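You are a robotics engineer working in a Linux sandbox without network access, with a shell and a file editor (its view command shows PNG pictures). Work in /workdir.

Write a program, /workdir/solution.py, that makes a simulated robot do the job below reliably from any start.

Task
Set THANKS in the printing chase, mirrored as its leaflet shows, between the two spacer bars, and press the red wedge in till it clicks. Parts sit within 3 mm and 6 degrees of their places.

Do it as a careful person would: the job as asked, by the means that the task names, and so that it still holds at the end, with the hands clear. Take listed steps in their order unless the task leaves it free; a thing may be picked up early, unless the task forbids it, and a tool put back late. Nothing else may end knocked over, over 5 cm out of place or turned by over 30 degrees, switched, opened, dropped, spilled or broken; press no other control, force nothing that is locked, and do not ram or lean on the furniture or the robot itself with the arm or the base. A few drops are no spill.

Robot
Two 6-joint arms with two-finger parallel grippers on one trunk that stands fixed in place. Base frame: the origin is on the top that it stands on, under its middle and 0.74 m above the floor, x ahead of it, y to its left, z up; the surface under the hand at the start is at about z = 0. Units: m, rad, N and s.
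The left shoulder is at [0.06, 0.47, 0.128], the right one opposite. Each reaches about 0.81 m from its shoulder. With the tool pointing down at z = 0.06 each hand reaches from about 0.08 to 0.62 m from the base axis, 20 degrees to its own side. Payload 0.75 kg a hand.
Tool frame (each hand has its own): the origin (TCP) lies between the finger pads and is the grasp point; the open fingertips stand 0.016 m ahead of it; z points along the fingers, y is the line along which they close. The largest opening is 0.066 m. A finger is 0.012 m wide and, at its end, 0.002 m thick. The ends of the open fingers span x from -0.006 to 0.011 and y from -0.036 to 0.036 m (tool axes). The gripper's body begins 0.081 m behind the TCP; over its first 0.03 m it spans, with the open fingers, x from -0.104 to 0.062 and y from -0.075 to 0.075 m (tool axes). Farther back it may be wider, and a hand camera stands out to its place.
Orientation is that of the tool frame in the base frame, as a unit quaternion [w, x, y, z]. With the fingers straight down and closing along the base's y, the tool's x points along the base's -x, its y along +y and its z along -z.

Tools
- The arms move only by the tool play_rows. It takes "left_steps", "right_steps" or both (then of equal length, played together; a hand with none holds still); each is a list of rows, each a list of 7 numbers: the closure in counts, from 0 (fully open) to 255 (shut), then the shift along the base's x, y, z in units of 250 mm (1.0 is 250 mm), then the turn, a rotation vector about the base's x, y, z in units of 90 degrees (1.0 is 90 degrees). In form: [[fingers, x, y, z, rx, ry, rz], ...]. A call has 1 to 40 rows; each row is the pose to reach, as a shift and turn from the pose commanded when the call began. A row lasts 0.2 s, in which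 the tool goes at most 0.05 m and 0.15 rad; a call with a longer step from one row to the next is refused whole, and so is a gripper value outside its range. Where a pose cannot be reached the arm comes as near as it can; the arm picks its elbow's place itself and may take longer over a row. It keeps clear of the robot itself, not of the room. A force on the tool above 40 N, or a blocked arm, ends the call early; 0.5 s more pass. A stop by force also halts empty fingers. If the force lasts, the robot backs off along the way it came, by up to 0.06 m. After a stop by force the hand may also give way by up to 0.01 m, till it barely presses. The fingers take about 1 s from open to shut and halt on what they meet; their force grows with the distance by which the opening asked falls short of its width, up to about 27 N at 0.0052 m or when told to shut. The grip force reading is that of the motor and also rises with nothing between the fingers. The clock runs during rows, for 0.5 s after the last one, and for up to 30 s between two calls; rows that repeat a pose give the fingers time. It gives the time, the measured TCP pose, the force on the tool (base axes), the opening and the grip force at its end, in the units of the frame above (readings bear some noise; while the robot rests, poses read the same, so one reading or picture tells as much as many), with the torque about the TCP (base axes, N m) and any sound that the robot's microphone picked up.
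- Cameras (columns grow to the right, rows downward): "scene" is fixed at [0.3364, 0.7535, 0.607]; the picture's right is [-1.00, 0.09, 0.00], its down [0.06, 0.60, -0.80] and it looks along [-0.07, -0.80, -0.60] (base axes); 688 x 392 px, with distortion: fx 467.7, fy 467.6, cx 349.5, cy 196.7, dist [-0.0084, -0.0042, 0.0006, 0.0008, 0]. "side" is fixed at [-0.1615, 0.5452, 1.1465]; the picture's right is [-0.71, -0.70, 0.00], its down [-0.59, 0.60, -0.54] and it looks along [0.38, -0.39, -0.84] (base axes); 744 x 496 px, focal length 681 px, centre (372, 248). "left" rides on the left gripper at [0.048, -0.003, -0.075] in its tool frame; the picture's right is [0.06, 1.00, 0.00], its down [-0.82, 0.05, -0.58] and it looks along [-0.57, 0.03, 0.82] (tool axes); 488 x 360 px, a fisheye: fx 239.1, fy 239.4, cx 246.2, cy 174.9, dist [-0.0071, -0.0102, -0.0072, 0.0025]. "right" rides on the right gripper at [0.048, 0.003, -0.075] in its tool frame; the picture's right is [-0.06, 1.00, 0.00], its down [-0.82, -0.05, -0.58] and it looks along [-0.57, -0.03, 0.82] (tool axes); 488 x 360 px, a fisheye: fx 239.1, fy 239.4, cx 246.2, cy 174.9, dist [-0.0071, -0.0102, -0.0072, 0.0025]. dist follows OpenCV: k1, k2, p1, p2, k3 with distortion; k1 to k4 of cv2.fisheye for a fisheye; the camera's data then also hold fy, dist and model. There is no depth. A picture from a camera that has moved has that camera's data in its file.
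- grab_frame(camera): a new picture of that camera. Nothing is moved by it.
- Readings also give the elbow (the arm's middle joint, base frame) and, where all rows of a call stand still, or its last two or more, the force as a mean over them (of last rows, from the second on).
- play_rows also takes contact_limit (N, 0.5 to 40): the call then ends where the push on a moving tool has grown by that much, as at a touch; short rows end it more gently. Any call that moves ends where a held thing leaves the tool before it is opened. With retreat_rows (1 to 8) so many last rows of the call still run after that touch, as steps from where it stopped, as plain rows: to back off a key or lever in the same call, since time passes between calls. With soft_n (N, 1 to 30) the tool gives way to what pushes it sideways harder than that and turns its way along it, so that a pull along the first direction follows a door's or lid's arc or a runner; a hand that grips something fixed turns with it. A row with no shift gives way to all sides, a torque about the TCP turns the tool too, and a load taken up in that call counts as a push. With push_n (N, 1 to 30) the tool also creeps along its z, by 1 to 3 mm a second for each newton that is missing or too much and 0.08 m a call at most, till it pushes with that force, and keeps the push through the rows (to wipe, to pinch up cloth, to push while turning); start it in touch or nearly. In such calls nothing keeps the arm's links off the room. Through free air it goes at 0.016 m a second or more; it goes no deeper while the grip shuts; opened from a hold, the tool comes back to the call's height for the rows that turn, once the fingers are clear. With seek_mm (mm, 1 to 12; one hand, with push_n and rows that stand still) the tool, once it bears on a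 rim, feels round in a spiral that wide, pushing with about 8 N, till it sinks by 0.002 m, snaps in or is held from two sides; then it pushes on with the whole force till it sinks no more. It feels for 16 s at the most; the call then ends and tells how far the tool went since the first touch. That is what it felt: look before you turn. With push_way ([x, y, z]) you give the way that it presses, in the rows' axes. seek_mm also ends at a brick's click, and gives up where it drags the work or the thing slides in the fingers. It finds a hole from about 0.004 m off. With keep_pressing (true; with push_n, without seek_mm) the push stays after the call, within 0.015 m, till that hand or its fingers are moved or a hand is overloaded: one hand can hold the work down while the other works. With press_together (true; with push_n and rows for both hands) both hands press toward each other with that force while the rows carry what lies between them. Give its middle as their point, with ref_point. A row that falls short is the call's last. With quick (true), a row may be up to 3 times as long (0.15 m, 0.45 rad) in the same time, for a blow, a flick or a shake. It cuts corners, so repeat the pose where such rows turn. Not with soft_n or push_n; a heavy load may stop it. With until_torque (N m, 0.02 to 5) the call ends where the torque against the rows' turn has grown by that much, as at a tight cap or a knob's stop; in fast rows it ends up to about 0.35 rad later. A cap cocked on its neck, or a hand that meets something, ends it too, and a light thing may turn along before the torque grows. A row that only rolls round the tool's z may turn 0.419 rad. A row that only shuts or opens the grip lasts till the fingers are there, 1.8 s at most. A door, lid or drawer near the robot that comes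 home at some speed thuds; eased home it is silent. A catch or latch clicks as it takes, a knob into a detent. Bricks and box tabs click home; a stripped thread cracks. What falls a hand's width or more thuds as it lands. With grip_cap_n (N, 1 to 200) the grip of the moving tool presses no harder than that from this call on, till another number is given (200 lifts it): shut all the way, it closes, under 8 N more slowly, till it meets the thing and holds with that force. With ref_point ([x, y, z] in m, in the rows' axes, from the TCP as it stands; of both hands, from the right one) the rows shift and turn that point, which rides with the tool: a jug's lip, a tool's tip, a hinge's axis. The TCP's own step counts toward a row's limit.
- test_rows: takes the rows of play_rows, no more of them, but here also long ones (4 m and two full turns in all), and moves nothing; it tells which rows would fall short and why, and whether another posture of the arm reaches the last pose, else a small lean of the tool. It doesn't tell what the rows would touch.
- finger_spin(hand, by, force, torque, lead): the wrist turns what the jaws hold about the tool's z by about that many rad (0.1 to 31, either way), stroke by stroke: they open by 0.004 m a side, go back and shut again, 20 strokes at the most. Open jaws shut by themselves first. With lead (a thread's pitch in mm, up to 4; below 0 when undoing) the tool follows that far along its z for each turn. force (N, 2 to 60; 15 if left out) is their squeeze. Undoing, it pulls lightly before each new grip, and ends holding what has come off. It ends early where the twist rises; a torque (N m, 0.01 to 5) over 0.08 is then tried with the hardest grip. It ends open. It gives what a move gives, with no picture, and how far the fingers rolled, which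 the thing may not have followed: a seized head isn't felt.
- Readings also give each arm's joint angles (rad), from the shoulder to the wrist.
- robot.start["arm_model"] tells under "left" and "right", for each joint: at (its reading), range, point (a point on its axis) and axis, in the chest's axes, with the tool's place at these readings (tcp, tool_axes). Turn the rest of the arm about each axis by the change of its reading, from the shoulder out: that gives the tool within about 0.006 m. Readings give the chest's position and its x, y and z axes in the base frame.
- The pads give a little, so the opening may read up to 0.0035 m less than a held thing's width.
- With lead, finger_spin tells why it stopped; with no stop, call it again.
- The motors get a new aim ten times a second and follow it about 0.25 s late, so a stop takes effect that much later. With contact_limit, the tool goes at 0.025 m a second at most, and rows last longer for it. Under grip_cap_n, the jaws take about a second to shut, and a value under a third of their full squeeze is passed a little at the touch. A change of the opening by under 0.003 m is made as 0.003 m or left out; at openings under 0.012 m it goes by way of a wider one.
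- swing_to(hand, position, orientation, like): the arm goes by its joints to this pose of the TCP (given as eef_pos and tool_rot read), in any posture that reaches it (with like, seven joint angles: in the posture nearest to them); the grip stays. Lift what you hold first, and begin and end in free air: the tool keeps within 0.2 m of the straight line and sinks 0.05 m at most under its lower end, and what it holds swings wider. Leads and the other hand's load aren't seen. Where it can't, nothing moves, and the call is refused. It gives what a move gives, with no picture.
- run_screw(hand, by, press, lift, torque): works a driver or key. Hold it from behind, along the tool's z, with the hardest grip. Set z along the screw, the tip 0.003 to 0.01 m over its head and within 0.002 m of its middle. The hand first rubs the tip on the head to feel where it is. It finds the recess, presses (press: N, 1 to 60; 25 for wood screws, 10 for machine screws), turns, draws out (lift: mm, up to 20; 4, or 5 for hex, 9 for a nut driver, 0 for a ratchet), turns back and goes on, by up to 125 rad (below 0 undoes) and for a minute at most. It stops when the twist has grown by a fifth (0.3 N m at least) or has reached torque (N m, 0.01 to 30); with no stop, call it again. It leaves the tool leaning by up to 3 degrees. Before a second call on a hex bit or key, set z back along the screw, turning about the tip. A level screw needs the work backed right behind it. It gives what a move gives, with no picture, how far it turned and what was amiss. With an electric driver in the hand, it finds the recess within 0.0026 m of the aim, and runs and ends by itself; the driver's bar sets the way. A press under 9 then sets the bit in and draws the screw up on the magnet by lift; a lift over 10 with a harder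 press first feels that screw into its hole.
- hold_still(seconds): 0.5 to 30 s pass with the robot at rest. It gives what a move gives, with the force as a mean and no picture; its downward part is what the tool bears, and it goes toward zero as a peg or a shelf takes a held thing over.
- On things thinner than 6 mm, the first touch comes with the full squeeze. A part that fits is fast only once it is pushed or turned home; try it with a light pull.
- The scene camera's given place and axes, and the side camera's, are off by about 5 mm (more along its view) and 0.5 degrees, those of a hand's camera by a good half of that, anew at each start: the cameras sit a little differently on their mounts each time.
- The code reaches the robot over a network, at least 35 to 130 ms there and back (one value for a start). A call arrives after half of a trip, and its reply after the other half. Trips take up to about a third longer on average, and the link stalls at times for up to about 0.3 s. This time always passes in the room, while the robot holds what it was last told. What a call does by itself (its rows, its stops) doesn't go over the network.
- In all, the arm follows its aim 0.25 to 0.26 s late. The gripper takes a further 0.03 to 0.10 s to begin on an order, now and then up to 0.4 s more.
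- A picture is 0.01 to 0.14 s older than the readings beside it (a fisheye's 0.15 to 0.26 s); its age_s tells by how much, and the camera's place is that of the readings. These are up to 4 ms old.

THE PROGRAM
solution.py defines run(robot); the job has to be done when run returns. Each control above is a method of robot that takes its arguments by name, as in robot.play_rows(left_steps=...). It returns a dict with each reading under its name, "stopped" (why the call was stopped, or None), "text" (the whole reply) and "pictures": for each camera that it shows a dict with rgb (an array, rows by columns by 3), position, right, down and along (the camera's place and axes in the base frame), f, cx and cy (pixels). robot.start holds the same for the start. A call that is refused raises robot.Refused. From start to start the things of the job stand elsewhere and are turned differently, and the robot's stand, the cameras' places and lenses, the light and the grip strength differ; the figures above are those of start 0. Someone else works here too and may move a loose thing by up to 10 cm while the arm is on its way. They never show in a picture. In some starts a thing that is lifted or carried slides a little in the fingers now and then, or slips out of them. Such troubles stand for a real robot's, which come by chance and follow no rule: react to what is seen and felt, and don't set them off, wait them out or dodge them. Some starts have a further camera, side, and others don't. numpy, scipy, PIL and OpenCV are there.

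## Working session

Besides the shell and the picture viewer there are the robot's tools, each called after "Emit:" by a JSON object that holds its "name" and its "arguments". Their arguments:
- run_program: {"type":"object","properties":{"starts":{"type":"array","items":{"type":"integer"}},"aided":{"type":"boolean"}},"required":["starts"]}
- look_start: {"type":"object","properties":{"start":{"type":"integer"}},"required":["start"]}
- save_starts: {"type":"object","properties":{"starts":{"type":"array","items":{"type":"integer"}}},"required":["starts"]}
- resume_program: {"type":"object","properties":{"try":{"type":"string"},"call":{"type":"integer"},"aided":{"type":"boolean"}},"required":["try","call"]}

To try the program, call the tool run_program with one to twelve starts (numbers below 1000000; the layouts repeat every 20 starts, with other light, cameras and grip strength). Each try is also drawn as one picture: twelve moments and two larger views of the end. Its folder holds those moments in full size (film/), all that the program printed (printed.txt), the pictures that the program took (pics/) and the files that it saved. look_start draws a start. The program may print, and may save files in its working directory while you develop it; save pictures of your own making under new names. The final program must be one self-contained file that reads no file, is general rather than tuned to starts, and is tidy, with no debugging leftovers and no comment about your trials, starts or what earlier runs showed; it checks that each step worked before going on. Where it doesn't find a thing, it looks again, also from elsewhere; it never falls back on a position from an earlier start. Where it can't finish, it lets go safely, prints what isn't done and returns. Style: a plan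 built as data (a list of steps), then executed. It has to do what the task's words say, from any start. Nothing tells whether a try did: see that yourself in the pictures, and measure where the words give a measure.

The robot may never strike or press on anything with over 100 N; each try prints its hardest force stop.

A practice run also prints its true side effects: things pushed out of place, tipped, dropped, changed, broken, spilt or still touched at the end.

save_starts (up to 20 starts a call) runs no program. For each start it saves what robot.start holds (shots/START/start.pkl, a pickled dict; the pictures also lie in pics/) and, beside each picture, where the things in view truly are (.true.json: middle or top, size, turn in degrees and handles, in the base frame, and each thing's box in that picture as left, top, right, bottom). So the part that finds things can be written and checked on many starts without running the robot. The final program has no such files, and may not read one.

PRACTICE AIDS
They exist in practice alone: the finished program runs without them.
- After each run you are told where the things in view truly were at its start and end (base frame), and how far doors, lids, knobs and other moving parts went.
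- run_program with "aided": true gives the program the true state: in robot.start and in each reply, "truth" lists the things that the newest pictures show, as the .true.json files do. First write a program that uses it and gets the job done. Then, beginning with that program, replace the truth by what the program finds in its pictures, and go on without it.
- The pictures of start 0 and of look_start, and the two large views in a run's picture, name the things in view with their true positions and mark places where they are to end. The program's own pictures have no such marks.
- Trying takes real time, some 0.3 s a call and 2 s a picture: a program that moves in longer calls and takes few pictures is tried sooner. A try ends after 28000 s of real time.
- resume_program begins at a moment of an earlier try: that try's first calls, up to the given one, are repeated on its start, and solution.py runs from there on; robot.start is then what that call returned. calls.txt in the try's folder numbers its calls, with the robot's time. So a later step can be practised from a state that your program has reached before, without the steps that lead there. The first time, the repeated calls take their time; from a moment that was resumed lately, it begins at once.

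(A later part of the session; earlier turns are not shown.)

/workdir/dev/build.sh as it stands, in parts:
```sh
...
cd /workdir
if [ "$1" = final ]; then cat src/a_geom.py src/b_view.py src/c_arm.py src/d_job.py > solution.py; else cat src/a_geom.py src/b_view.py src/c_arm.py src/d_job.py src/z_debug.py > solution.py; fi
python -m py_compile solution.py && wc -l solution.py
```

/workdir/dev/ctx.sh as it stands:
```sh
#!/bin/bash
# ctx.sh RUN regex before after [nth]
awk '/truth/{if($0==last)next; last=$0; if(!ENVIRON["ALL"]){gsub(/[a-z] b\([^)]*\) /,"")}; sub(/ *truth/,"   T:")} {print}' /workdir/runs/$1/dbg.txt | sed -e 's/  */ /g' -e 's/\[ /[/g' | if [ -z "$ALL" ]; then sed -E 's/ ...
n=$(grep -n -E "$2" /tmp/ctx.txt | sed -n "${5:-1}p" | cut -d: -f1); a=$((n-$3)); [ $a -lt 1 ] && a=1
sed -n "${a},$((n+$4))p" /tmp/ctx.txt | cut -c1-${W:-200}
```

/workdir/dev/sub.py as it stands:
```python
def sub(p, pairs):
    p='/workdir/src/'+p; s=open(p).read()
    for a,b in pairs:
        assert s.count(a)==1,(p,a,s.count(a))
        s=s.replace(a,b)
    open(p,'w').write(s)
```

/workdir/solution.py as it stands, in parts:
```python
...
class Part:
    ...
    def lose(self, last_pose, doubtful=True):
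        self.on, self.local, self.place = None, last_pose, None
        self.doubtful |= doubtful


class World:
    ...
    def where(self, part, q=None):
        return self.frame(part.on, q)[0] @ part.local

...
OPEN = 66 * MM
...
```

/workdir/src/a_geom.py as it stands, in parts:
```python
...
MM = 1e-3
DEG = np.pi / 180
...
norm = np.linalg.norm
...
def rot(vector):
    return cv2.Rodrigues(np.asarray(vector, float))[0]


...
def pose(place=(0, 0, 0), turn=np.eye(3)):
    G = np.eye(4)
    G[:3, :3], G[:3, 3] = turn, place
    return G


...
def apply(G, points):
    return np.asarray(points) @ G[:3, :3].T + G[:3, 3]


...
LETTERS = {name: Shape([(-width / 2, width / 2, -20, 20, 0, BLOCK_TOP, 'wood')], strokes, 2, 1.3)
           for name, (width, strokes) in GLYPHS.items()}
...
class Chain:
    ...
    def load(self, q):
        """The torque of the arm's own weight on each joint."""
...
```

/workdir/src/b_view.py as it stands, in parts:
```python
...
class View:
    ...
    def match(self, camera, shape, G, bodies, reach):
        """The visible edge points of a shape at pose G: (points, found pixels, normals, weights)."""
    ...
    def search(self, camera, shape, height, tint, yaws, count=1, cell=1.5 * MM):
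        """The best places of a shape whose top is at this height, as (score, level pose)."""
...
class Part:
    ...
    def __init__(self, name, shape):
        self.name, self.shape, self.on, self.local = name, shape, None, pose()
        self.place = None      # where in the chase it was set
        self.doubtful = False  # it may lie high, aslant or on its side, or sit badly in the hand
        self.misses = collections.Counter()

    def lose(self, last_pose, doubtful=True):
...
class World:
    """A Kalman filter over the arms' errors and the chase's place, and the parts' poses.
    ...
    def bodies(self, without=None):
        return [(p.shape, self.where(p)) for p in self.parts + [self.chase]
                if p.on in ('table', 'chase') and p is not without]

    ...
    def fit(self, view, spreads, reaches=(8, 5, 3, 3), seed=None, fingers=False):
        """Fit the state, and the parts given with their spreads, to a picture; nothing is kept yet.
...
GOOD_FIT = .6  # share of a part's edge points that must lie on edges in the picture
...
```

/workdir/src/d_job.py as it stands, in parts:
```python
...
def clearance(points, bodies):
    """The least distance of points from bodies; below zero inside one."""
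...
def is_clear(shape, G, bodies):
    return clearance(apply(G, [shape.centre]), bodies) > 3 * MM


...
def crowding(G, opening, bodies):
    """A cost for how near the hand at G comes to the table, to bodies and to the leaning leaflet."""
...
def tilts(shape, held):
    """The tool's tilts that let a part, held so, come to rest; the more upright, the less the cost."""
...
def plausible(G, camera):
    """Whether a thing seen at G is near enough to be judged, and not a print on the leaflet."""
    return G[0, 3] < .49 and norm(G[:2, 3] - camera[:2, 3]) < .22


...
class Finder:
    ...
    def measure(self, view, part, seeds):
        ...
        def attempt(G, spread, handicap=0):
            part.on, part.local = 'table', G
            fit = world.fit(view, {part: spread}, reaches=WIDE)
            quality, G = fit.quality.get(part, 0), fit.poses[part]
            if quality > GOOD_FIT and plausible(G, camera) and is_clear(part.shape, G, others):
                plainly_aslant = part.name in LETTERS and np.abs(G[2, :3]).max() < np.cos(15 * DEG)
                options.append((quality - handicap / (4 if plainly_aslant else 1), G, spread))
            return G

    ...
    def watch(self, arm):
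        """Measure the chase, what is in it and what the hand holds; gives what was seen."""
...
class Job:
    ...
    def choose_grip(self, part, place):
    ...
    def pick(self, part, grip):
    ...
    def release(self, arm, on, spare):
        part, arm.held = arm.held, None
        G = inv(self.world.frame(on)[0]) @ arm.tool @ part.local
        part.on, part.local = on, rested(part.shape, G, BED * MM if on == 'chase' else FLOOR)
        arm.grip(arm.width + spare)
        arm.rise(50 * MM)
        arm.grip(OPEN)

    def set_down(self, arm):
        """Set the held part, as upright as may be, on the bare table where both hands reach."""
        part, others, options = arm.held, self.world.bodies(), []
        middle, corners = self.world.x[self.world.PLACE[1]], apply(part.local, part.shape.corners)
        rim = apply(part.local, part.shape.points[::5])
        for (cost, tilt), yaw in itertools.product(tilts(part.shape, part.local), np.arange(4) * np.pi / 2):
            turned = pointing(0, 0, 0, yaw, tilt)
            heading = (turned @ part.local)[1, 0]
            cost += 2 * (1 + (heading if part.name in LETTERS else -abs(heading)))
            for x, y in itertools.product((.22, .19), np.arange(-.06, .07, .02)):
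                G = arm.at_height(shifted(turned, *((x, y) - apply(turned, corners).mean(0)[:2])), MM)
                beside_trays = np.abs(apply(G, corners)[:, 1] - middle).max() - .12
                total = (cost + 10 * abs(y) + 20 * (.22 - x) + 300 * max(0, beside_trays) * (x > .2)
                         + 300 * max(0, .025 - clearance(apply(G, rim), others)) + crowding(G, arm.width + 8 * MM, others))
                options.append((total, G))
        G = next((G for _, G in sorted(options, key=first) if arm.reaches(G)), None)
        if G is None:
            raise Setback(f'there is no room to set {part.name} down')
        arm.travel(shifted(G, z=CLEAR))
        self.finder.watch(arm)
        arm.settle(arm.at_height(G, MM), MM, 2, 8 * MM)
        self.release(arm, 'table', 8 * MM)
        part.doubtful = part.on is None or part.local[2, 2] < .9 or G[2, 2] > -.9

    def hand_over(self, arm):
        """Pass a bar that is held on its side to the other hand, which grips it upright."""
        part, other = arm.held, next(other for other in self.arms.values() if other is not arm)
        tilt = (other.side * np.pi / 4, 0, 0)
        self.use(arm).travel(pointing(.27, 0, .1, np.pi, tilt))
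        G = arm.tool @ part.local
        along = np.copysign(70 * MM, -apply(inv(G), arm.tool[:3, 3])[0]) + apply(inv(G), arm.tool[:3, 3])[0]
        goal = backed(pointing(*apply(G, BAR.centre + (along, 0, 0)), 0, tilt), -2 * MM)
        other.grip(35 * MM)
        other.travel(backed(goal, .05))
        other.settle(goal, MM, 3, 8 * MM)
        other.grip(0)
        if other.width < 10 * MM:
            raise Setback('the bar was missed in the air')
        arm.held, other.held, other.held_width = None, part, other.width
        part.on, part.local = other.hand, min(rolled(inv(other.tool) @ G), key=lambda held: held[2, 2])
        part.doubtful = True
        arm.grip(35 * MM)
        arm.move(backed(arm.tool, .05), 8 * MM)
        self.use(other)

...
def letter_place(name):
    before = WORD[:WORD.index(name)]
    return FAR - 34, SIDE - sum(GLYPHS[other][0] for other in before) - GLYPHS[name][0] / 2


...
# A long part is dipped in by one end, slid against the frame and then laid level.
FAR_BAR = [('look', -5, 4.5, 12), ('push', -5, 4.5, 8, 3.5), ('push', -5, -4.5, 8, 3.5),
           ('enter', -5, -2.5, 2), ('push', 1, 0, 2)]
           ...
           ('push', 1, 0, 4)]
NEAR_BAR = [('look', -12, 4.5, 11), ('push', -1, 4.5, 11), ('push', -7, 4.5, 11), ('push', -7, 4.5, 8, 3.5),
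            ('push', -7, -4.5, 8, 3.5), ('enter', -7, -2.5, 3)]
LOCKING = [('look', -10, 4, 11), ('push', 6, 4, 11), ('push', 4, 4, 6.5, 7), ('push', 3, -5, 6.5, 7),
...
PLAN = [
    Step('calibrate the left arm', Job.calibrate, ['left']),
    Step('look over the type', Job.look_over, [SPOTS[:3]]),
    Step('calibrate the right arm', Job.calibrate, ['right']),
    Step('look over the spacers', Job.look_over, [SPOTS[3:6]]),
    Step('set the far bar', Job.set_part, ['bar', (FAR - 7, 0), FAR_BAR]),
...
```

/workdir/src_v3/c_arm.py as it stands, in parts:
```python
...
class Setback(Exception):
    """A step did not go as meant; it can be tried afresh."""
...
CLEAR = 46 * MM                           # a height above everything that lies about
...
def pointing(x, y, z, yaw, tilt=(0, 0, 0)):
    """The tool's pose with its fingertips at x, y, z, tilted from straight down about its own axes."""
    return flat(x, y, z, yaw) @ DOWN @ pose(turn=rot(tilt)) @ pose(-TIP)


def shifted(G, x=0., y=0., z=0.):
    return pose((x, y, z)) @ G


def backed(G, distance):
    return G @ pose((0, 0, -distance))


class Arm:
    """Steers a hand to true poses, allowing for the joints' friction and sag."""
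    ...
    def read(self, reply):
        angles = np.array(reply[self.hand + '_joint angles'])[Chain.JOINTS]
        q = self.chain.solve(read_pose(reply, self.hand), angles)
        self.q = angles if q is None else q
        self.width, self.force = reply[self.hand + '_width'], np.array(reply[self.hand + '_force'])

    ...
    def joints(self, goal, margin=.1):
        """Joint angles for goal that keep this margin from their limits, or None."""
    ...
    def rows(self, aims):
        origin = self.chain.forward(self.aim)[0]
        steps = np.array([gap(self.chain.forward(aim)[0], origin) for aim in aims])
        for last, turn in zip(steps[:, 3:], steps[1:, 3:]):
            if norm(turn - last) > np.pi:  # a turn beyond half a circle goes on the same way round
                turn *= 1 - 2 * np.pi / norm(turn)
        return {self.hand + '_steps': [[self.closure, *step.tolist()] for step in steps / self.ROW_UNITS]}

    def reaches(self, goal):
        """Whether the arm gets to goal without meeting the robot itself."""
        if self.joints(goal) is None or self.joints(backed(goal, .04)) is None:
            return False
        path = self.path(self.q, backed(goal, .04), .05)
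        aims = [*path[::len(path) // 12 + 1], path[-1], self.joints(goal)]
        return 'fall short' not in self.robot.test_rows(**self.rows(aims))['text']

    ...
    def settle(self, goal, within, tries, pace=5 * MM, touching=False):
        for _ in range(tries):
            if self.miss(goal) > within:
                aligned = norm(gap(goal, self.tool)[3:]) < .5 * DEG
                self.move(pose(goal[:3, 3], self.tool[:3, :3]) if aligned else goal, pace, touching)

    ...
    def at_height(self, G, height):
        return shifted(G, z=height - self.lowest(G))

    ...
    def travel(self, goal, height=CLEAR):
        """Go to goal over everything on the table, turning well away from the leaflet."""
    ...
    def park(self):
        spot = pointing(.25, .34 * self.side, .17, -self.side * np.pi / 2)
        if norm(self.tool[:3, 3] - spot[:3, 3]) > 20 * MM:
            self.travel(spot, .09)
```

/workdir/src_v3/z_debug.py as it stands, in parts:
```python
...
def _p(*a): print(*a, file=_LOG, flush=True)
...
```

```bash
cd /workdir; grep -nE 'SETBACK|^>> step|^> (pick|set_down|release|inspect)' runs/029_start14/dbg.txt | cut -c1-150 | sed -n 1,70p
```

```text
1:>> step 0 calibrate the left arm call 0
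22:>> step 1 look over the type call 18
38:>> step 2 calibrate the right arm call 27
58:>> step 3 look over the spacers call 45
71:>> step 4 set the far bar call 54
74:> pick ('bar', '(345.3 -250.1 1.9 y3.6 t0.1)', 'right', '(-32.4 0.0 25.5 y180.0 t0.0)', 0.026, 0.2)
119:> release (38.2 0.1 12.9 y90.2 t0.4)
125:>> step 5 set S call 86
130:> pick ('S', '(334.3 214.8 5.5 y-92.1 t0.0)', 'left', '(3.6 0.0 29.5 y180.0 t0.0)', 0.052, 0.3)
162:> release (10.3 73.5 15.2 y-89.9 t0.5)
168:>> step 6 set K call 111
171:> pick ('K', '(263.2 215.6 6.5 y-88.0 t0.0)', 'left', '(3.6 0.0 29.5 y180.0 t0.0)', 0.052, 5.2)
191:> set_down 
197:> release (-147.6 128.0 1.8 y-90.2 t0.3)
204:> pick ('K', '(190.5 38.3 3.0 y-90.2 t0.0)', 'right', '(7.6 0.0 29.5 y180.0 t0.0)', 0.052, 1.7)
208:!! SETBACK the right arm stopped: out of reach
210:>> step 6 set K call 146
214:!! SETBACK the right arm stopped: out of reach
216:>> step 6 set K call 153
219:> pick ('K', '(190.5 38.3 3.0 y-90.2 t0.0)', 'right', '(3.6 0.0 29.5 y180.0 t0.0)', 0.052, 0.9)
259:> release (9.1 45.5 14.4 y-89.6 t0.6)
267:>> step 7 set N call 185
273:> pick ('N', '(391.5 157.1 5.3 y-158.0 t0.0)', 'left', '(-3.6 0.0 29.5 y0.0 t0.0)', 0.052, 5.3)
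291:> set_down 
299:> release (-148.1 128.7 2.2 y-90.2 t0.5)
307:> pick ('N', '(190.1 38.5 3.0 y-90.1 t0.0)', 'right', '(7.6 0.0 29.5 y180.0 t0.0)', 0.052, 1.7)
311:!! SETBACK the right arm stopped: out of reach
313:>> step 7 set N call 223
317:!! SETBACK the right arm stopped: out of reach
319:>> step 7 set N call 230
325:> pick ('N', '(190.1 38.5 3.0 y-90.1 t0.0)', 'left', '(3.6 0.0 29.5 y180.0 t0.0)', 0.052, 5.1)
340:> set_down 
346:> release (-147.8 129.6 1.1 y-90.3 t0.4)
353:> pick ('N', '(190.1 39.3 3.0 y-90.0 t0.0)', 'left', '(3.6 0.0 29.5 y180.0 t0.0)', 0.052, 5.1)
369:> set_down 
375:> release (-148.7 129.3 1.0 y-90.0 t0.3)
382:> pick ('N', '(189.3 39.1 3.0 y-89.8 t0.0)', 'left', '(3.6 0.0 29.5 y180.0 t0.0)', 0.052, 5.1)
395:> set_down 
401:> release (-149.0 130.3 0.9 y-90.4 t0.7)
408:> pick ('N', '(188.8 40.0 3.0 y-90.2 t0.0)', 'left', '(3.6 0.0 29.5 y180.0 t0.0)', 0.052, 5.1)
426:> set_down 
432:> release (-146.9 129.4 1.9 y-89.8 t0.2)
439:> pick ('N', '(190.8 39.3 3.0 y-89.5 t0.0)', 'left', '(3.6 0.0 29.5 y180.0 t0.0)', 0.052, 5.1)
453:> set_down 
459:> release (-148.0 127.7 2.6 y-90.3 t0.2)
466:> pick ('N', '(189.9 37.8 3.0 y-90.1 t0.0)', 'left', '(3.6 0.0 29.5 y180.0 t0.0)', 0.052, 5.1)
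483:> set_down 
489:> release (-149.0 127.9 1.4 y-90.1 t0.8)
496:> pick ('N', '(188.8 38.2 3.0 y-89.9 t0.0)', 'left', '(3.6 0.0 29.5 y180.0 t0.0)', 0.052, 5.1)
511:> set_down 
517:> release (-147.5 128.9 0.8 y-90.5 t0.4)
524:> pick ('N', '(190.4 39.0 3.0 y-90.3 t0.0)', 'left', '(3.6 0.0 29.5 y180.0 t0.0)', 0.052, 5.1)
539:> set_down 
545:> release (-147.9 130.5 1.5 y-90.1 t0.3)
549:!! SETBACK N could not be taken the right way
550:>> step 7 set N call 458
555:> pick ('N', '(190.1 40.3 3.0 y-89.8 t0.0)', 'left', '(3.6 0.0 29.5 y180.0 t0.0)', 0.052, 5.1)
570:> set_down 
576:> release (-147.2 126.8 2.0 y-90.2 t0.4)
583:> pick ('N', '(190.5 36.8 3.0 y-89.9 t0.0)', 'left', '(3.6 0.0 29.5 y180.0 t0.0)', 0.052, 5.1)
600:> set_down 
606:> release (-146.3 128.7 1.0 y-90.0 t0.2)
613:> pick ('N', '(191.3 38.8 3.0 y-89.8 t0.0)', 'right', '(7.6 0.0 29.5 y180.0 t0.0)', 0.052, 1.7)
617:!! SETBACK the right arm stopped: out of reach
619:>> step 7 set N call 527
623:!! SETBACK the right arm stopped: out of reach
625:>> step 7 set N call 534
628:> pick ('N', '(191.3 38.8 3.0 y-89.8 t0.0)', 'right', '(7.6 0.0 29.5 y180.0 t0.0)', 0.052, 1.7)
667:> release (10.6 14.6 14.6 y-89.8 t0.7)
674:>> step 8 set A call 567
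```

```bash
cd /workdir; NOT='T:' dev/ctx.sh 029_start14 'SETBACK' 14 8 1
```

```text
 c130 v33 chase 0.77/259 [338.17 -89.54 0.04] | K 0.92/166 (3.8 -0.0 32.7 y-179.9 t0.7) =(-145.9 131.6 41.9 y-90.1 t1.1)
 c131 mv l 6 (191.1 33.3 36.5 y90.0 t0.2) err [0.81 -2.94 2.52] [-0.48 -0.28 -0.07] F [0.1 -1.5 3.6] w 38.8 HELD K d [1 0 -1] tilt 1 est 1
 c132 mv l 1 (190.4 34.8 34.4 y90.0 t0.4) err [0.14 -1.45 0.52] [-0.32 -0.02 -0.06] F [1.3 -8.2 -1.9] w 38.8 HELD K d [1 1 -1] tilt 1 est 0
> release (-147.6 128.0 1.8 y-90.2 t0.3)
 c133 still 74 {} w 46.9 (189.8 35.2 34.2 y90.0 t0.2) [1.4 -4.4 -3. ]
 c134 mv l 4 (189.9 35.5 64.4 y90.1 t0.2) err [0.09 0.23 -1.59] [0.14 -0.09 0.07] F [0.1 0.7 -3.5] w 46.9 
 c135 still 0 {} w 66.0 (190.3 35.3 64.8 y90.1 t0.3) [0.8 0.8 -3.1]
> locate K
 c136 mv l 6 (190.1 36.1 106.6 y90.1 t0.4) err [-0.16 0.77 0.55] [-0.03 -0.08 -0. ] F [0.5 -0.5 -4.5] w 66.0 
 c137 mv l 21 (249.5 335.3 189.8 y89.7 t0.5) err [-0.49 -1.09 3.77] [-0.4 -0.37 -0.31] F [3.5 -3.6 1.1] w 66.0 
> pick ('K', '(190.5 38.3 3.0 y-90.2 t0.0)', 'right', '(7.6 0.0 29.5 y180.0 t0.0)', 0.052, 1.7)
 c144 still 0 {} w 65.6 (249.4 -336.5 189.8 y-89.7 t1.0) [-0.5 0. 0.1]
 c145 mv r 25 (219.2 -155.3 127.3 y-179.6 t0.2) err [-0.85 -2.41 -3.82] [-0.35 0.46 0.34] F [-1.3 -4.9 0.1] w 65.6 
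 !! c146 play_rows None {'right hand out of reach, approached as far as the arm can': "row 25 (row 25: the arm would meet the robot's body; short by 0.005 m and 0.035 rad)"}
!! SETBACK the right arm stopped: out of reach
 c146 mv r 25 (192.0 24.9 73.7 y92.1 t0.5) err [1.54 -5.83 1.23] [0.04 -0.48 2.34] F [-2.1 -10.3 -0.9] w 65.6 
>> step 6 set K call 146
> locate K
> locate K
 !! c153 play_rows None {'right hand out of reach, approached as far as the arm can': "row 4 (row 4: the arm would meet the robot's body; short by 0.012 m and 0.0 rad)"}
!! SETBACK the right arm stopped: out of reach
 c153 mv r 5 (191.5 24.5 78.1 y92.2 t0.8) err [-0.57 -0.32 -27.92] [-0.49 -0.14 0.06] F [-1. -2.5 -3. ] w 65.6 
>> step 6 set K call 153
```

```bash
cd /workdir; cp solution.py tmp/sol_029.py; cat src/a_geom.py src/b_view.py src/c_arm.py > solution.py; cat >> solution.py <<'EOF'

import re
def run(robot):
    W=World(robot.start)
    left=Arm(robot,W,'left'); left.park()
    arm=Arm(robot,W,'right'); first=True
    for z in (.02,.09):
      for yaw in (90,-90):
        for tilt in (0,4):
          out=[]
          for y in (-.06,-.03,0,.03,.06):
            xs=np.arange(.26,.119,-.005)
            Gs=[pose((x,y,z),rot((0,-tilt*DEG,0)))@pointing(0,0,0,yaw*DEG) for x in xs]
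            aims=[arm.joints(G,0) for G in Gs]
            keep=[k for k,a in enumerate(aims) if a is not None]
            path=list(arm.path(arm.q,Gs[keep[0]],.05)); path=path[::len(path)//8+1]
            t=robot.test_rows(**arm.rows(path+[aims[k] for k in keep]))['text']
            if first and 'short' in t: print(t[:700]); first=False
            m=re.search(r'rows? (\d+)',t[t.find('fall short'):]) if 'fall short' in t else None
            out.append('%.3f'%xs[keep[max(0,int(m.group(1))-1-len(path))]] if m else '-')
          print('z',z,'yaw',yaw,'tilt',tilt,out)
EOF
```

```text
(no output)
```

Emit:
{"name": "run_program", "arguments": {"starts": [14], "aided": true}}

```text
start 14: the program ran to its end; ended at 17 s after 42 calls; force stops 0; side effects: none; picture: runs/030_start14/film.png
truly, at the start (base frame, m): letter s block middle [0.34, 0.221, 0.016], turned -92.0 degrees; letter k block middle [0.269, 0.221, 0.016], turned -87.0 degrees; letter n block middle [0.398, 0.164, 0.016], turned 22.0 degrees; letter a block middle [0.411, 0.221, 0.016], turned -88.0 degrees; letter h block middle [0.401, 0.091, 0.016], turned 179.0 degrees; letter t block middle [0.213, -0.037, 0.012], turned -133.0 degrees; spacer bar middle [0.346, -0.254, 0.012], turned 4.0 degrees; spacer bar middle [0.349, -0.3, 0.012], turned 4.0 degrees; locking wedge middle [0.352, -0.348, 0.021], turned 4.0 degrees; letter r block middle [0.34, 0.099, 0.016], turned -94.0 degrees; printing chase middle [0.34, -0.09, 0.01], turned -90.0 degrees; letter e block middle [0.269, 0.16, 0.016], turned -94.0 degrees; type tray middle [0.34, 0.16, 0.006], turned -90.0 degrees; spacer tray middle [0.349, -0.302, 0.006], turned -86.0 degrees; type leaflet middle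 [0.601, -0.079, 0.133], turned -95.0 degrees; folded cream t-shirt middle [0.305, -0.555, 0.031], turned -89.0 degrees
truly, at the end (base frame, m): letter s block middle [0.34, 0.221, 0.016], turned -92.0 degrees; letter k block middle [0.269, 0.221, 0.016], turned -87.0 degrees; letter n block middle [0.398, 0.164, 0.016], turned 22.0 degrees; letter a block middle [0.411, 0.221, 0.016], turned -88.0 degrees; letter h block middle [0.401, 0.091, 0.016], turned 179.0 degrees; letter t block middle [0.213, -0.037, 0.012], turned -133.0 degrees; spacer bar middle [0.346, -0.254, 0.012], turned 4.0 degrees; spacer bar middle [0.349, -0.3, 0.012], turned 4.0 degrees; locking wedge middle [0.352, -0.348, 0.021], turned 4.0 degrees; printing chase middle [0.34, -0.09, 0.01], turned -90.0 degrees; letter e block middle [0.269, 0.16, 0.016], turned -94.0 degrees; spacer tray middle [0.349, -0.302, 0.006], turned -86.0 degrees; type tray middle [0.34, 0.16, 0.006], turned -90.0 degrees; letter r block middle [0.34, 0.099, 0.016], turned -94.0 degrees; type leaflet middle [0.601, -0.079, 0.133], turned -95.0 degrees; folded cream t-shirt middle [0.305, -0.555, 0.031], turned -89.0 degrees
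right hand would fall short: row 30, 31, 32, 33, 34, 35, 36 (row 30: the arm would meet the robot's body; short by 0.007 m and 0.0 rad; no clear posture reaches the last pose from here; it does with the tool turned by [0.0, 0.262, 0.0] rad about the base axes)
z 0.02 yaw 90 tilt 0 ['0.150', '0.160', '0.165', '0.175', '0.180']
z 0.02 yaw 90 tilt 4 ['0.170', '0.175', '0.180', '0.190', '0.195']
z 0.02 yaw -90 tilt 0 ['0.150', '0.155', '0.165', '0.170', '0.175']
z 0.02 yaw -90 tilt 4 ['0.165', '0.170', '0.180', '0.185', '0.195']
z 0.09 yaw 90 tilt 0 ['0.150', '0.160', '0.165', '0.175', '0.180']
z 0.09 yaw 90 tilt 4 ['0.170', '0.175', '0.180', '0.190', '0.195']
z 0.09 yaw -90 tilt 0 ['0.150', '0.155', '0.165', '0.170', '0.180']
z 0.09 yaw -90 tilt 4 ['0.165', '0.170', '0.180', '0.185', '0.195']
```

```bash
cd /workdir; for r in 3 12 13; do echo == $r; grep -oE 'v[0-9]+ .*wedge [01][^|]*' runs/029_start$r/dbg.txt | sed -E 's/(v[0-9]+).*(wedge.*)/\1 \2/' | head -22 | awk '{printf "%s; ", $0} END{print ""}'; grep -E "pick \('wedge" runs/029_start$r/dbg.txt; done; python - <<'EOF'
import json,glob
for f in sorted(glob.glob('/workdir/shots/*/pics/*scene*.true.json'))[:20]:
    t=json.load(open(f)); t=t if isinstance(t,list) else t.get('things',t)
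    ch=[x for x in t if 'chase' in x['name']][0]
    print(f.split('/')[3],[(x['name'][:6],x.get('middle',x.get('centre')),x['size']) for x in t if x['name'] in('type tray','spacer tray')], ch.get('middle',ch.get('centre'))[1])
EOF
```

```text
== 3
v7 wedge 0.61/83 (292.3 -264.8 3.1 y172.1 t0.0); v7 wedge 0.60/78 (293.0 -271.9 14.5 y-7.3 t90.0); v8 wedge 0.93/56 (293.3 -267.4 1.0 y-4.1 t0.0); v8 wedge 0.98/41 (295.1 -265.8 9.8 y-8.6 t90.0); v9 wedge 0.95/66 (295.8 -260.1 2.1 y-6.5 t0.0); v9 wedge 0.47/78 (293.4 -252.3 14.2 y10.9 t90.0); v9 wedge 0.80/50 (208.5 -513.1 12.7 y29.4 t90.0); v18 wedge 1.00/10 (311.7 -239.6 13.0 y-4.4 t90.0); v18 wedge 1.00/8 (311.5 -251.1 3.1 y175.2 t0.0); v18 wedge 1.00/9 (311.5 -239.6 13.0 y-3.5 t90.0); v81 wedge 0.55/117 (311.9 -232.6 15.8 y-5.4 t90.0); v81 wedge 0.55/116 (312.2 -232.2 16.7 y-5.1 t88.5); v81 wedge 0.99/98 (311.1 -244.9 4.3 y174.4 t0.1); v81 wedge 1.00/100 (311.2 -245.0 3.9 y174.2 t1.1); v81 wedge 0.49/112 (309.8 -255.7 15.3 y174.1 t90.0); v81 wedge 0.81/106 (310.4 -252.3 23.6 y174.3 t50.2); v81 wedge 0.58/38 (237.0 -438.2 13.0 y-12.3 t90.0); v81 wedge 0.58/38 (235.8 -437.8 12.8 y-10.1 t88.8); v81 wedge 0.59/39 (236.4 -448.3 3.0 y167.6 t0.0); v81 wedge 0.61/38 (235.0 -447.4 3.5 y169.2 t2.0); v81 wedge 0.55/117 (311.9 -232.6 15.8 y-5.4 t90.0); v81 wedge 0.55/116 (312.2 -232.2 16.7 y-5.1 t88.5); 
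> pick ('wedge', '(311.5 -239.6 13.0 y-3.5 t90.0)', 'right', '(0.0 13.9 41.2 y90.0 t60.0)', 0.056, 8.9)
> pick ('wedge', '(311.2 -244.9 4.6 y174.4 t0.3)', 'right', '(-3.6 0.0 44.0 y0.0 t0.0)', 0.026, 2.2)
== 12
v7 wedge 0.58/81 (327.0 -364.5 3.2 y3.5 t0.0); v7 wedge 0.64/78 (326.4 -398.4 14.5 y178.5 t90.0); v8 wedge 0.98/43 (327.3 -367.3 0.4 y15.1 t0.0); v8 wedge 0.67/48 (333.3 -389.4 9.9 y-147.1 t90.0); v9 wedge 0.93/68 (330.0 -364.6 2.3 y6.5 t0.0); v9 wedge 0.51/83 (334.5 -363.0 14.3 y-8.0 t90.0); v9 wedge 1.00/27 (252.6 -665.6 12.1 y-166.4 t90.0); v18 wedge 0.95/20 (330.1 -339.9 13.9 y1.3 t90.0); v18 wedge 0.94/18 (330.5 -351.5 3.0 y1.5 t0.0); v18 wedge 0.95/20 (330.0 -339.9 14.4 y1.7 t90.0); v79 wedge 0.55/117 (331.1 -330.9 16.6 y3.0 t90.0); v79 wedge 0.56/115 (331.6 -330.7 17.2 y2.6 t86.9); v79 wedge 0.98/100 (332.1 -343.2 4.7 y3.0 t0.2); v79 wedge 0.99/99 (332.2 -343.5 4.5 y3.0 t1.1); v79 wedge 0.62/29 (248.8 -573.9 12.6 y166.7 t90.0); v79 wedge 0.54/35 (249.3 -575.5 12.3 y168.9 t87.2); v79 wedge 0.58/33 (256.0 -554.7 2.5 y163.8 t0.0); v79 wedge 0.61/44 (247.1 -555.6 0.5 y149.8 t17.2); v79 wedge 0.59/112 (332.5 -353.9 15.2 y-177.0 t90.0); v79 wedge 0.85/105 (332.6 -351.1 23.9 y-176.9 t51.7); v79 wedge 0.55/117 (331.1 -330.9 16.6 y3.0 t90.0); v79 wedge 0.56/115 (331.6 -330.7 17.2 y2.6 t86.9); 
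> pick ('wedge', '(330.0 -339.9 14.4 y1.7 t90.0)', 'right', '(0.0 13.9 41.2 y90.0 t60.0)', 0.056, 8.8)
> pick ('wedge', '(332.2 -343.3 5.1 y3.0 t0.3)', 'right', '(3.6 0.0 44.0 y180.0 t0.0)', 0.026, 2.1)
== 13
v7 wedge 0.99/83 (330.0 -266.4 2.6 y176.8 t0.0); v7 wedge 0.72/78 (330.2 -259.3 12.3 y-1.5 t90.0); v8 wedge 1.00/56 (330.3 -270.5 3.3 y-0.9 t0.0); v8 wedge 0.97/37 (331.8 -292.3 12.4 y-171.2 t90.0); v9 wedge 1.00/67 (331.3 -266.5 2.6 y178.2 t0.0); v9 wedge 0.58/106 (325.2 -282.1 14.3 y149.3 t90.0); v18 wedge 1.00/14 (333.5 -247.4 13.9 y0.3 t90.0); v18 wedge 1.00/12 (333.5 -259.0 3.4 y-1.3 t0.0); v18 wedge 1.00/14 (333.6 -247.4 14.6 y-0.1 t90.0); v70 wedge 0.55/117 (334.9 -241.2 15.2 y-1.1 t90.0); v70 wedge 0.56/117 (335.3 -241.0 15.5 y-1.2 t87.0); v70 wedge 0.99/98 (335.3 -253.4 3.8 y-1.2 t0.2); v70 wedge 1.00/99 (335.2 -253.8 3.1 y-1.3 t1.4); v70 wedge 0.56/112 (334.7 -264.4 14.6 y178.9 t90.0); v70 wedge 0.64/110 (335.0 -263.5 17.1 y179.2 t80.6); v70 wedge 0.55/117 (334.9 -241.2 15.2 y-1.1 t90.0); v70 wedge 0.56/117 (335.3 -241.0 15.5 y-1.2 t87.0); v70 wedge 1.00/98 (335.3 -253.5 3.9 y-1.2 t0.3); v72 wedge 1.00/70 (335.5 -255.1 1.7 y-1.2 t0.0); v72 wedge 1.00/70 (335.6 -255.2 1.1 y-1.2 t0.0); v73 wedge 0.87/87 (336.4 -255.3 2.2 y-1.5 t0.0); v73 wedge 0.87/87 (336.6 -255.4 1.9 y-1.5 t0.0); 
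> pick ('wedge', '(333.6 -247.4 14.6 y-0.1 t90.0)', 'right', '(0.0 13.9 41.2 y90.0 t60.0)', 0.056, 8.9)
> pick ('wedge', '(335.3 -253.5 3.9 y-1.2 t0.3)', 'right', '(3.6 0.0 44.0 y180.0 t0.0)', 0.026, 2.2)
0 [('type t', [0.34, 0.26, 0.006], [0.2, 0.23, 0.012]), ('spacer', [0.435, -0.221, 0.006], [0.16, 0.23, 0.012])] 0.01
1 [('type t', [0.34, 0.26, 0.006], [0.2, 0.23, 0.012]), ('spacer', [0.335, -0.209, 0.006], [0.16, 0.23, 0.012])] 0.01
10 [('type t', [0.336, 0.215, 0.006], [0.2, 0.23, 0.012]), ('spacer', [0.353, -0.28, 0.006], [0.16, 0.23, 0.012])] -0.04
11 [('type t', [0.336, 0.241, 0.006], [0.2, 0.23, 0.012]), ('spacer', [0.337, -0.218, 0.006], [0.16, 0.23, 0.012])] 0.01
12 [('type t', [0.34, 0.16, 0.006], [0.2, 0.23, 0.012]), ('spacer', [0.325, -0.302, 0.006], [0.16, 0.23, 0.012])] -0.09
13 [('spacer', [0.338, -0.209, 0.006], [0.16, 0.23, 0.012]), ('type t', [0.329, 0.258, 0.006], [0.2, 0.23, 0.012])] 0.01
14 [('type t', [0.34, 0.16, 0.006], [0.2, 0.23, 0.012]), ('spacer', [0.349, -0.302, 0.006], [0.16, 0.23, 0.012])] -0.09
15 [('spacer', [0.338, -0.213, 0.006], [0.16, 0.23, 0.012]), ('type t', [0.34, 0.26, 0.006], [0.2, 0.23, 0.012])] 0.01
16 [('type t', [0.34, 0.21, 0.006], [0.2, 0.23, 0.012]), ('spacer', [0.34, -0.272, 0.006], [0.16, 0.23, 0.012])] -0.04
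17 [('type t', [0.34, 0.26, 0.006], [0.2, 0.23, 0.012]), ('spacer', [0.33, -0.198, 0.006], [0.16, 0.23, 0.012])] 0.01
18 [('type t', [0.34, 0.16, 0.006], [0.2, 0.23, 0.012]), ('spacer', [0.341, -0.341, 0.006], [0.16, 0.23, 0.012])] -0.09
19 [('type t', [0.34, 0.16, 0.006], [0.2, 0.23, 0.012]), ('spacer', [0.343, -0.331, 0.006], [0.16, 0.23, 0.012])] -0.09
2 [('type t', [0.34, 0.26, 0.006], [0.2, 0.23, 0.012]), ('spacer', [0.34, -0.229, 0.006], [0.16, 0.23, 0.012])] 0.01
3 [('type t', [0.34, 0.26, 0.006], [0.2, 0.23, 0.012]), ('spacer', [0.32, -0.206, 0.006], [0.16, 0.23, 0.012])] 0.01
4 [('type t', [0.34, 0.21, 0.006], [0.2, 0.23, 0.012]), ('spacer', [0.347, -0.283, 0.006], [0.16, 0.23, 0.012])] -0.04
5 [('spacer', [0.365, -0.238, 0.006], [0.16, 0.23, 0.012]), ('type t', [0.333, 0.249, 0.006], [0.2, 0.23, 0.012])] 0.01
6 [('type t', [0.331, 0.145, 0.006], [0.2, 0.23, 0.012]), ('spacer', [0.33, -0.321, 0.006], [0.16, 0.23, 0.012])] -0.09
7 [('type t', [0.34, 0.16, 0.006], [0.2, 0.23, 0.012]), ('spacer', [0.325, -0.31, 0.006], [0.16, 0.23, 0.012])] -0.09
8 [('type t', [0.334, 0.16, 0.006], [0.2, 0.23, 0.012]), ('spacer', [0.342, -0.319, 0.006], [0.16, 0.23, 0.012])] -0.09
9 [('type t', [0.34, 0.21, 0.006], [0.2, 0.23, 0.012]), ('spacer', [0.322, -0.277, 0.006], [0.16, 0.23, 0.012])] -0.04
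```

```bash
cd /workdir; W=230 dev/ctx.sh 029_start2 'SETBACK' 32 3 1
```

```text
 T: spa(37 1 20 y90 t0) spa(-28 5 62 y90 t1) chase [0.34, 0.01, 0.01] -90.0
 c303 mv r 14 (312.8 -14.7 78.1 y-90.1 t0.4) err [0.86 0.65 -0.48] [0.22 0.39 0.22] F [-4.3 -10.1 -1. ] w 12.8 HELD bar d [-1 -3 0] tilt 1 est 0
 c304 v62 chase 0.94/162 [339.82 12.84 -0.09] | bar 0.98/48 (37.9 -0.5 12.0 y90.3 t0.0) | bar 0.99/127 (-32.8 -0.0 24.0 y179.8 t0.1) =(-27.6 3.9 54.6 y90.1 t0.3)
 c304 v62 chase 0.94/162 [339.81 12.84 -0.08] | bar 0.98/48 (37.9 -0.5 12.0 y90.3 t0.0) | bar 0.99/127 (-32.8 -0.0 24.0 y179.8 t0.1) =(-27.6 3.9 54.6 y90.1 t0.3)
 T: spa(37 1 20 y90 t0) spa(-27 6 35 y90 t1) chase [0.34, 0.01, 0.01] -90.0
 c305 mv r 7 (313.6 -12.9 50.8 y-90.0 t0.2) err [1.57 2.45 3.8 ] [0.07 -0.4 0.16] F [1.5 1.1 2.7] w 12.8 HELD bar d [-1 -4 0] tilt 1 est 0
 T: spa(37 1 20 y90 t0) spa(-29 5 31 y90 t1) chase [0.34, 0.01, 0.01] -90.0
 c306 mv r 1 (312.2 -13.9 46.8 y-90.0 t0.2) err [0.12 1.52 -0.27] [0.24 0.23 -0.05] F [5.9 11.7 -0.2] w 12.8 HELD bar d [-1 -4 0] tilt 1 est 0
 c307 mv r 1 (311.9 -14.3 47.4 y-90.0 t0.2) err [-0.18 1.13 0.34] [-0. 0. 0.] F [6.3 11.6 -0.5] w 12.8 HELD bar d [-1 -4 0] tilt 1 est 0
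 c308 v63 chase 0.77/142 [339.87 12.79 -0.08] | bar 1.00/34 (37.9 -0.4 12.0 y90.2 t0.0) | bar 1.00/127 (-32.8 0.0 24.1 y179.9 t0.3) =(-28.6 4.5 23.5 y90.1 t0.4)
 c308 v63 chase 0.77/142 [339.87 12.79 -0.07] | bar 1.00/34 (37.9 -0.4 12.0 y90.2 t0.0) | bar 1.00/127 (-32.8 0.0 24.1 y179.9 t0.3) =(-28.6 4.5 23.5 y90.1 t0.4)
 c308 v63 chase 0.77/142 [339.86 12.79 -0.08] | bar 1.00/34 (37.9 -0.4 12.0 y90.2 t0.0) | bar 1.00/127 (-32.8 0.0 24.1 y179.9 t0.3) =(-28.6 4.5 23.5 y90.1 t0.4)
 T: spa(37 1 20 y90 t0) spa(-19 2 31 y90 t1) chase [0.34, 0.01, 0.01] -90.0
 c309 mv r 4 (321.1 -16.7 46.3 y-90.0 t0.2) err [-2.08 -1.29 -0.95] [0.11 -0.07 0.05] F [-5. -9.9 0.4] w 12.8 HELD bar d [0 -4 1] tilt 1 est 0
 T: spa(38 1 20 y90 t0) spa(-19 2 30 y90 t1) chase [0.34, 0.01, 0.01] -90.0
 c310 mv r 1 (321.7 -17.0 46.6 y-90.0 t0.6) err [-1.47 -1.62 -0.64] [-0.24 0.34 0.14] F [-6.8 -9.8 -0.8] w 12.8 HELD bar d [-1 -4 0] tilt 1 est 0
 T: spa(37 1 20 y90 t0) spa(-21 3 31 y90 t1) chase [0.34, 0.01, 0.01] -90.0
 c311 mv r 2 (319.5 -16.3 47.3 y-90.1 t0.5) err [2.34 -0.93 0.02] [0.05 -0.24 -0.09] F [7.2 10.3 -1. ] w 12.8 HELD bar d [-1 -3 0] tilt 1 est 0
 T: spa(37 1 20 y90 t0) spa(-21 3 30 y90 t1) chase [0.34, 0.01, 0.01] -90.0
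 c312 mv r 1 (319.0 -16.3 46.6 y-90.1 t0.4) err [1.86 -0.93 -0.69] [0.07 -0.09 -0.02] F [6. 10.1 -1.1] w 12.8 HELD bar d [0 -3 0] tilt 1 est 0
 T: spa(37 1 20 y90 t0) spa(-23 3 29 y90 t3) chase [0.34, 0.01, 0.01] -90.0
 c313 mv r 3 (317.1 -16.4 42.5 y-90.4 t3.5) err [-0.02 0.38 0.31] [0.28 -0.14 -0.26] F [5.5 10.9 -0.1] w 12.8 HELD bar d [0 -4 1] tilt 3 est 4
 T: spa(37 1 20 y90 t0) spa(-25 -1 30 y90 t3) chase [0.34, 0.01, 0.01] -90.0
 c314 mv r 4 (315.2 -20.8 43.7 y-90.1 t4.0) err [-1.96 5.01 1.45] [0.49 -0.04 0.27] F [5. 12. -1.9] w 12.8 HELD bar d [0 -4 0] tilt 3 est 4
 T: spa(37 1 20 y90 t0) spa(-23 -4 33 y90 t3) chase [0.34, 0.01, 0.01] -90.0
 c315 mv r 2 (317.3 -23.4 46.4 y-90.0 t3.7) err [0.17 2.47 4.21] [0.45 -0.49 0.09] F [5. 9.4 -0.8] w 12.8 HELD bar d [0 -4 1] tilt 3 est 4
 T: spa(37 1 20 y90 t0) spa(-23 -4 27 y90 t1) chase [0.34, 0.01, 0.01] -90.0
 c316 mv r 3 (317.5 -23.3 43.0 y-90.2 t0.4) err [0.33 -0.91 3.77] [0.27 -0.28 -0.01] F [-4.5 -8.9 3.3] w 12.8 HELD bar d [-1 -3 0] tilt 1 est 0
 c317 mv r 2 (317.6 -22.9 43.0 y-90.2 t0.4) err [0.43 -0.52 3.77] [0. 0. 0.] F [-5.2 -10. 3.2] w 12.8 HELD bar d [-1 -4 0] tilt 1 est 0
 c318 v64 chase 0.66/202 [339.92 13.11 -0.11] | bar 1.00/29 (38.0 -0.8 12.0 y90.1 t0.0) | bar 0.99/127 (-32.5 -0.1 24.2 y180.0 t0.1) =(-22.3 -5.0 19.0 y89.9 t0.3)
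 c318 v64 chase 0.66/202 [339.92 13.11 -0.11] | bar 1.00/29 (38.0 -0.8 12.0 y90.1 t0.0) | bar 0.99/127 (-32.5 -0.1 24.2 y180.0 t0.1) =(-22.3 -5.0 19.0 y89.9 t0.3)
 c318 v64 chase 0.66/204 [339.93 13.11 -0.11] | bar 1.00/29 (38.0 -0.8 12.0 y90.1 t0.0) | bar 0.99/127 (-32.5 -0.1 24.2 y180.0 t0.1) =(-22.3 -5.0 19.0 y89.9 t0.3)
!! SETBACK bar did not go in
>> step 11 set the near bar call 318
> set_down 
 T: spa(37 1 20 y90 t0) spa(-25 -6 51 y90 t1) chase [0.34, 0.01, 0.01] -90.0
```

```bash
cd /workdir; python - <<'EOF'
import cv2,numpy as np
ims=[cv2.imread('/workdir/runs/029_start3/v%03d.jpg'%i) for i in (18,81)]
cv2.imwrite('/workdir/tmp/a.png',cv2.resize(np.hstack(ims),None,fx=.75,fy=.75,interpolation=cv2.INTER_AREA))
EOF
```

```text
(no output)
```

View /workdir/tmp/a.png

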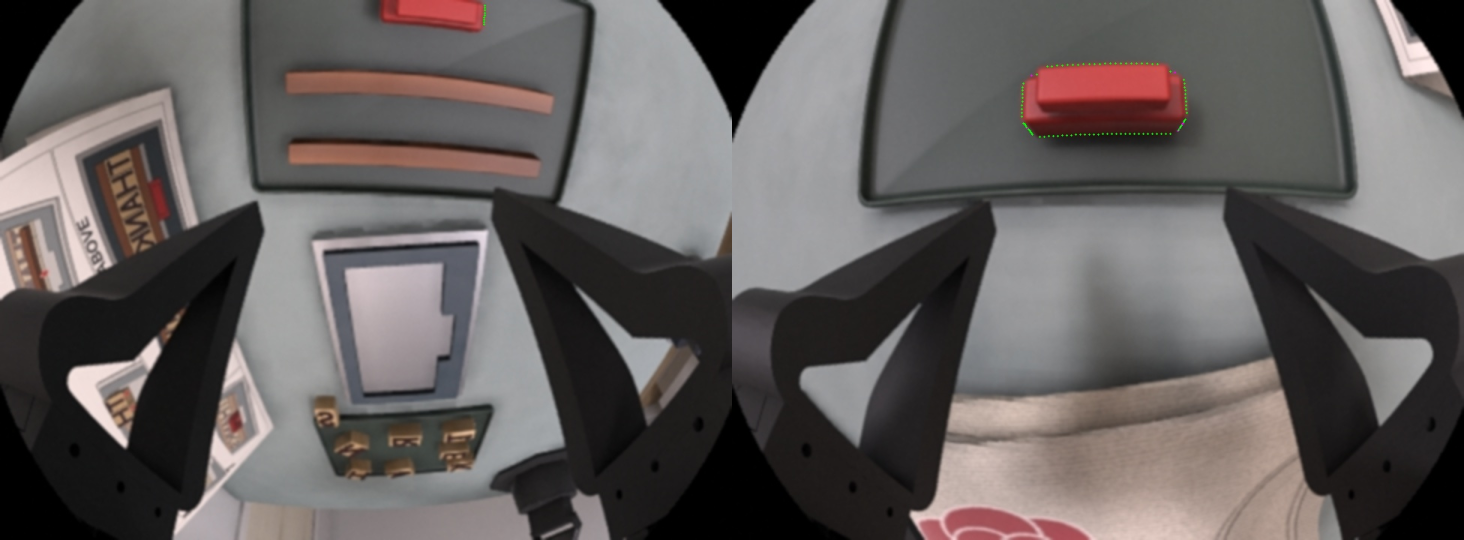

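```bash
cd /workdir; python - <<'EOF'
import re,glob,collections,numpy as np
C=collections.defaultdict(list)
for f in glob.glob('/workdir/runs/029*/dbg.txt')+glob.glob('/workdir/runs/028*/dbg.txt'):
    L=open(f).read().split('\n'); inpick=False
    for l in L:
        if l.startswith('> pick'): inpick=True
        elif l.startswith(('>','!!')) or 'still 255' in l: inpick=False
        m=re.match(r'\s+c\d+ v\d+ (\w+) ([\d.]+)/(\d+) \([^)]*\)$',l)
        if m and inpick and float(m.group(2))>.7: C[m.group(1) if len(m.group(1))>1 else 'letter'].append(int(m.group(3)))
for k,v in C.items(): print(k,len(v),np.percentile(v,[0,1,5,50]))
EOF
python - <<'EOF'
exec(open('/workdir/dev/sub.py').read())
sub('d_job.py',[
("""            if quality > GOOD_FIT and plausible(G, camera) and is_clear(part.shape, G, others):
""","""            shown = quality > GOOD_FIT and len(fit.matches[part][0]) > 40
            if shown and plausible(G, camera) and is_clear(part.shape, G, others):
"""),
("""FAR_BAR = [('look', -5, 4.5, 12), ('push', -5, 4.5, 8, 3.5), ('push', -5, -4.5, 8, 3.5),""",
"""FAR_BAR = [('look', -5, 4.5, 12), ('push', -5, 4.5, 7.5, 4.5), ('push', -5, -4, 7.5, 4.5),"""),
("""('push', -7, 4.5, 8, 3.5),
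            ('push', -7, -4.5, 8, 3.5), ('enter'""","""('push', -7, 4.5, 7.5, 4.5),
            ('push', -7, -4, 7.5, 4.5), ('enter'"""),
])
s=open('/workdir/src/d_job.py').read()
a=s.index("    def set_down("); b=s.index("    def hand_over(")
s=s[:a]+'''    def resting_places(self, arm):
        """Poses that rest the held part on the bare table where both hands reach, each with a cost."""
        part, others, middle = arm.held, self.world.bodies(), self.world.x[self.world.PLACE[1]]
        corners, rim = apply(part.local, part.shape.corners), apply(part.local, part.shape.points[::5])
        for (cost, tilt), yaw in itertools.product(tilts(part.shape, part.local), np.arange(4) * np.pi / 2):
            turned = pointing(0, 0, 0, yaw, tilt)
            heading = (turned @ part.local)[1, 0]
            cost += 2 * (1 + (heading if part.name in LETTERS else -abs(heading)))
            for (back, x), y in itertools.product(enumerate((.22, .205, .19)), np.arange(-.06, .07, .015)):
                G = arm.at_height(shifted(turned, *((x, y) - apply(turned, corners).mean(0)[:2])), MM)
                extent = apply(G, corners)
                on_trays = min(np.abs(extent[:, 1] - middle).max() - .125, extent[:, 0].max() - .22)
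                on_others = .02 - clearance(apply(G, rim), others)
                tried = sum(norm(spot - G[:2, 3]) < 10 * MM for spot in part.rests)
                yield (cost + back ** 2 + 15 * abs(y) + 300 * (max(0, on_trays) + max(0, on_others)) + tried
                       + crowding(G, arm.width + 8 * MM, others)), G

    def set_down(self, arm):
        """Set the held part down, as upright as may be, to be gripped anew."""
        part = arm.held
        G = next((G for _, G in sorted(self.resting_places(arm), key=first) if arm.reaches(G)), None)
        if G is None:
            raise Setback(f'there is no room to set {part.name} down')
        part.rests.append(G[:2, 3])
        arm.travel(shifted(G, z=CLEAR))
        self.finder.watch(arm)
        arm.settle(arm.at_height(G, MM), MM, 2, 8 * MM)
        self.release(arm, 'table', 8 * MM)
        part.doubtful = part.on is None or part.local[2, 2] < .9 or G[2, 2] > -.9

'''+s[b:]
open('/workdir/src/d_job.py','w').write(s)
sub('b_view.py',[("""        self.misses = collections.Counter()
""","""        self.misses = collections.Counter()  # failed grips of each hand
        self.rests = []        # where it has been set down on the way
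""")])
sub('c_arm.py',[("""        \"\"\"Whether the arm gets to goal without meeting the robot itself.\"\"\"
        if self.joints(goal) is None or self.joints(backed(goal, .04)) is None:
            return False
        path = self.path(self.q, backed(goal, .04), .05)
        aims = [*path[::len(path) // 12 + 1], path[-1], self.joints(goal)]
""","""        \"\"\"Whether the arm gets to goal, and a little nearer the trunk, without meeting the robot itself.\"\"\"
        ends = [self.joints(G) for G in (backed(goal, .04), goal, shifted(goal, x=-8 * MM))]
        if any(q is None for q in ends):
            return False
        path = self.path(self.q, backed(goal, .04), .05)
        aims = [*path[::len(path) // 12 + 1], *ends]
""")])
EOF
dev/build.sh
```

```text
bar 133 [145. 145. 146. 146.]
letter 907 [ 63.   70.  139.9 188. ]
wedge 97 [40. 40. 70. 87.]
1608 solution.py
```

```bash
cd /workdir; sed -i 's/len(fit.matches\[part\]\[0\]) > 40/len(fit.matches[part][0]) > 30/' src/d_job.py; grep -h '!! c.*play_rows [a-z]' runs/028_start1/dbg.txt | cut -c1-260 | head -3; cat >> src/z_debug.py <<'EOF'

# ---- fault injection
_DROP = 0; _REDO = None
_rng = None
_send3 = Arm.send
def _send4(self, aims, **o):
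    global _rng
    if _rng is None: _rng = np.random.default_rng(int(abs(self.robot.start['left_eef_pos'][0] * 1e4 + self.robot.start['right_eef_pos'][1] * 1e6)) + _S.get('seed', 0))
    if self.held and not o and len(aims) > 5 and _S.get('drops', 0) < 4 and _rng.random() < _DROP * min(1, len(aims) / 16) and not self.clicked:
        _S['drops'] = _S.get('drops', 0) + 1
        k = int(_rng.integers(1, len(aims) - 2)); aims = aims[:k + 3]; rows = self.rows(aims)
        for r in rows[self.hand + '_steps'][k:]: r[0] = int(255 * (1 - min(1, (self.width + .008) / OPEN)))
        _p('!! SETBACK-INJECT drop', self.held.name)
        self.read(self.robot.play_rows(**rows)); self.aim = aims[-1]
        return _send3(self, [self.aim] * 2)
    return _send3(self, aims, **o)
Arm.send = _send4
_insp = Job.inspect
def _insp2(self, *a):
    global _REDO
    if _REDO and not a:
        p = [p for p in self.world.parts if p.name == _REDO][0]; _REDO = None
        p.lose(self.world.where(p)); p.on = 'table'; p.doubtful = True
        self.pick(p, self.choose_grip(p, letter_place(p.name)))
        raise Setback('INJECT redo ' + p.name)
    return _insp(self, *a)
_insp2.__name__ = 'inspect'
Job.inspect = _insp2
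PLAN[:] = [s._replace(action=getattr(Job, s.action.__name__)) for s in PLAN]; _FULL = list(PLAN)
EOF
dev/build.sh; printf '\n_DROP = .16\n' >> solution.py
```

```text
   !! c184 play_rows stopped in row 19 (left hand): the held thing left the tool; the commanded pose is now the measured one {'stopped in row 19 (left hand)': 'the held thing left the tool; the commanded pose is now the measured one'}
   !! c441 play_rows stopped in row 19 (right hand): the held thing left the tool; the commanded pose is now the measured one {'stopped in row 19 (right hand)': 'the held thing left the tool; the commanded pose is now the measured one'}
   !! c475 play_rows stopped in row 26 (left hand): the force on the tool passed its limit at 42 N (the readings are from after the stop); the commanded pose is now the measured one {'stops so far': '1, the hardest at 42 N', 'stopped in row 26 (left hand)': 't
1637 solution.py
```

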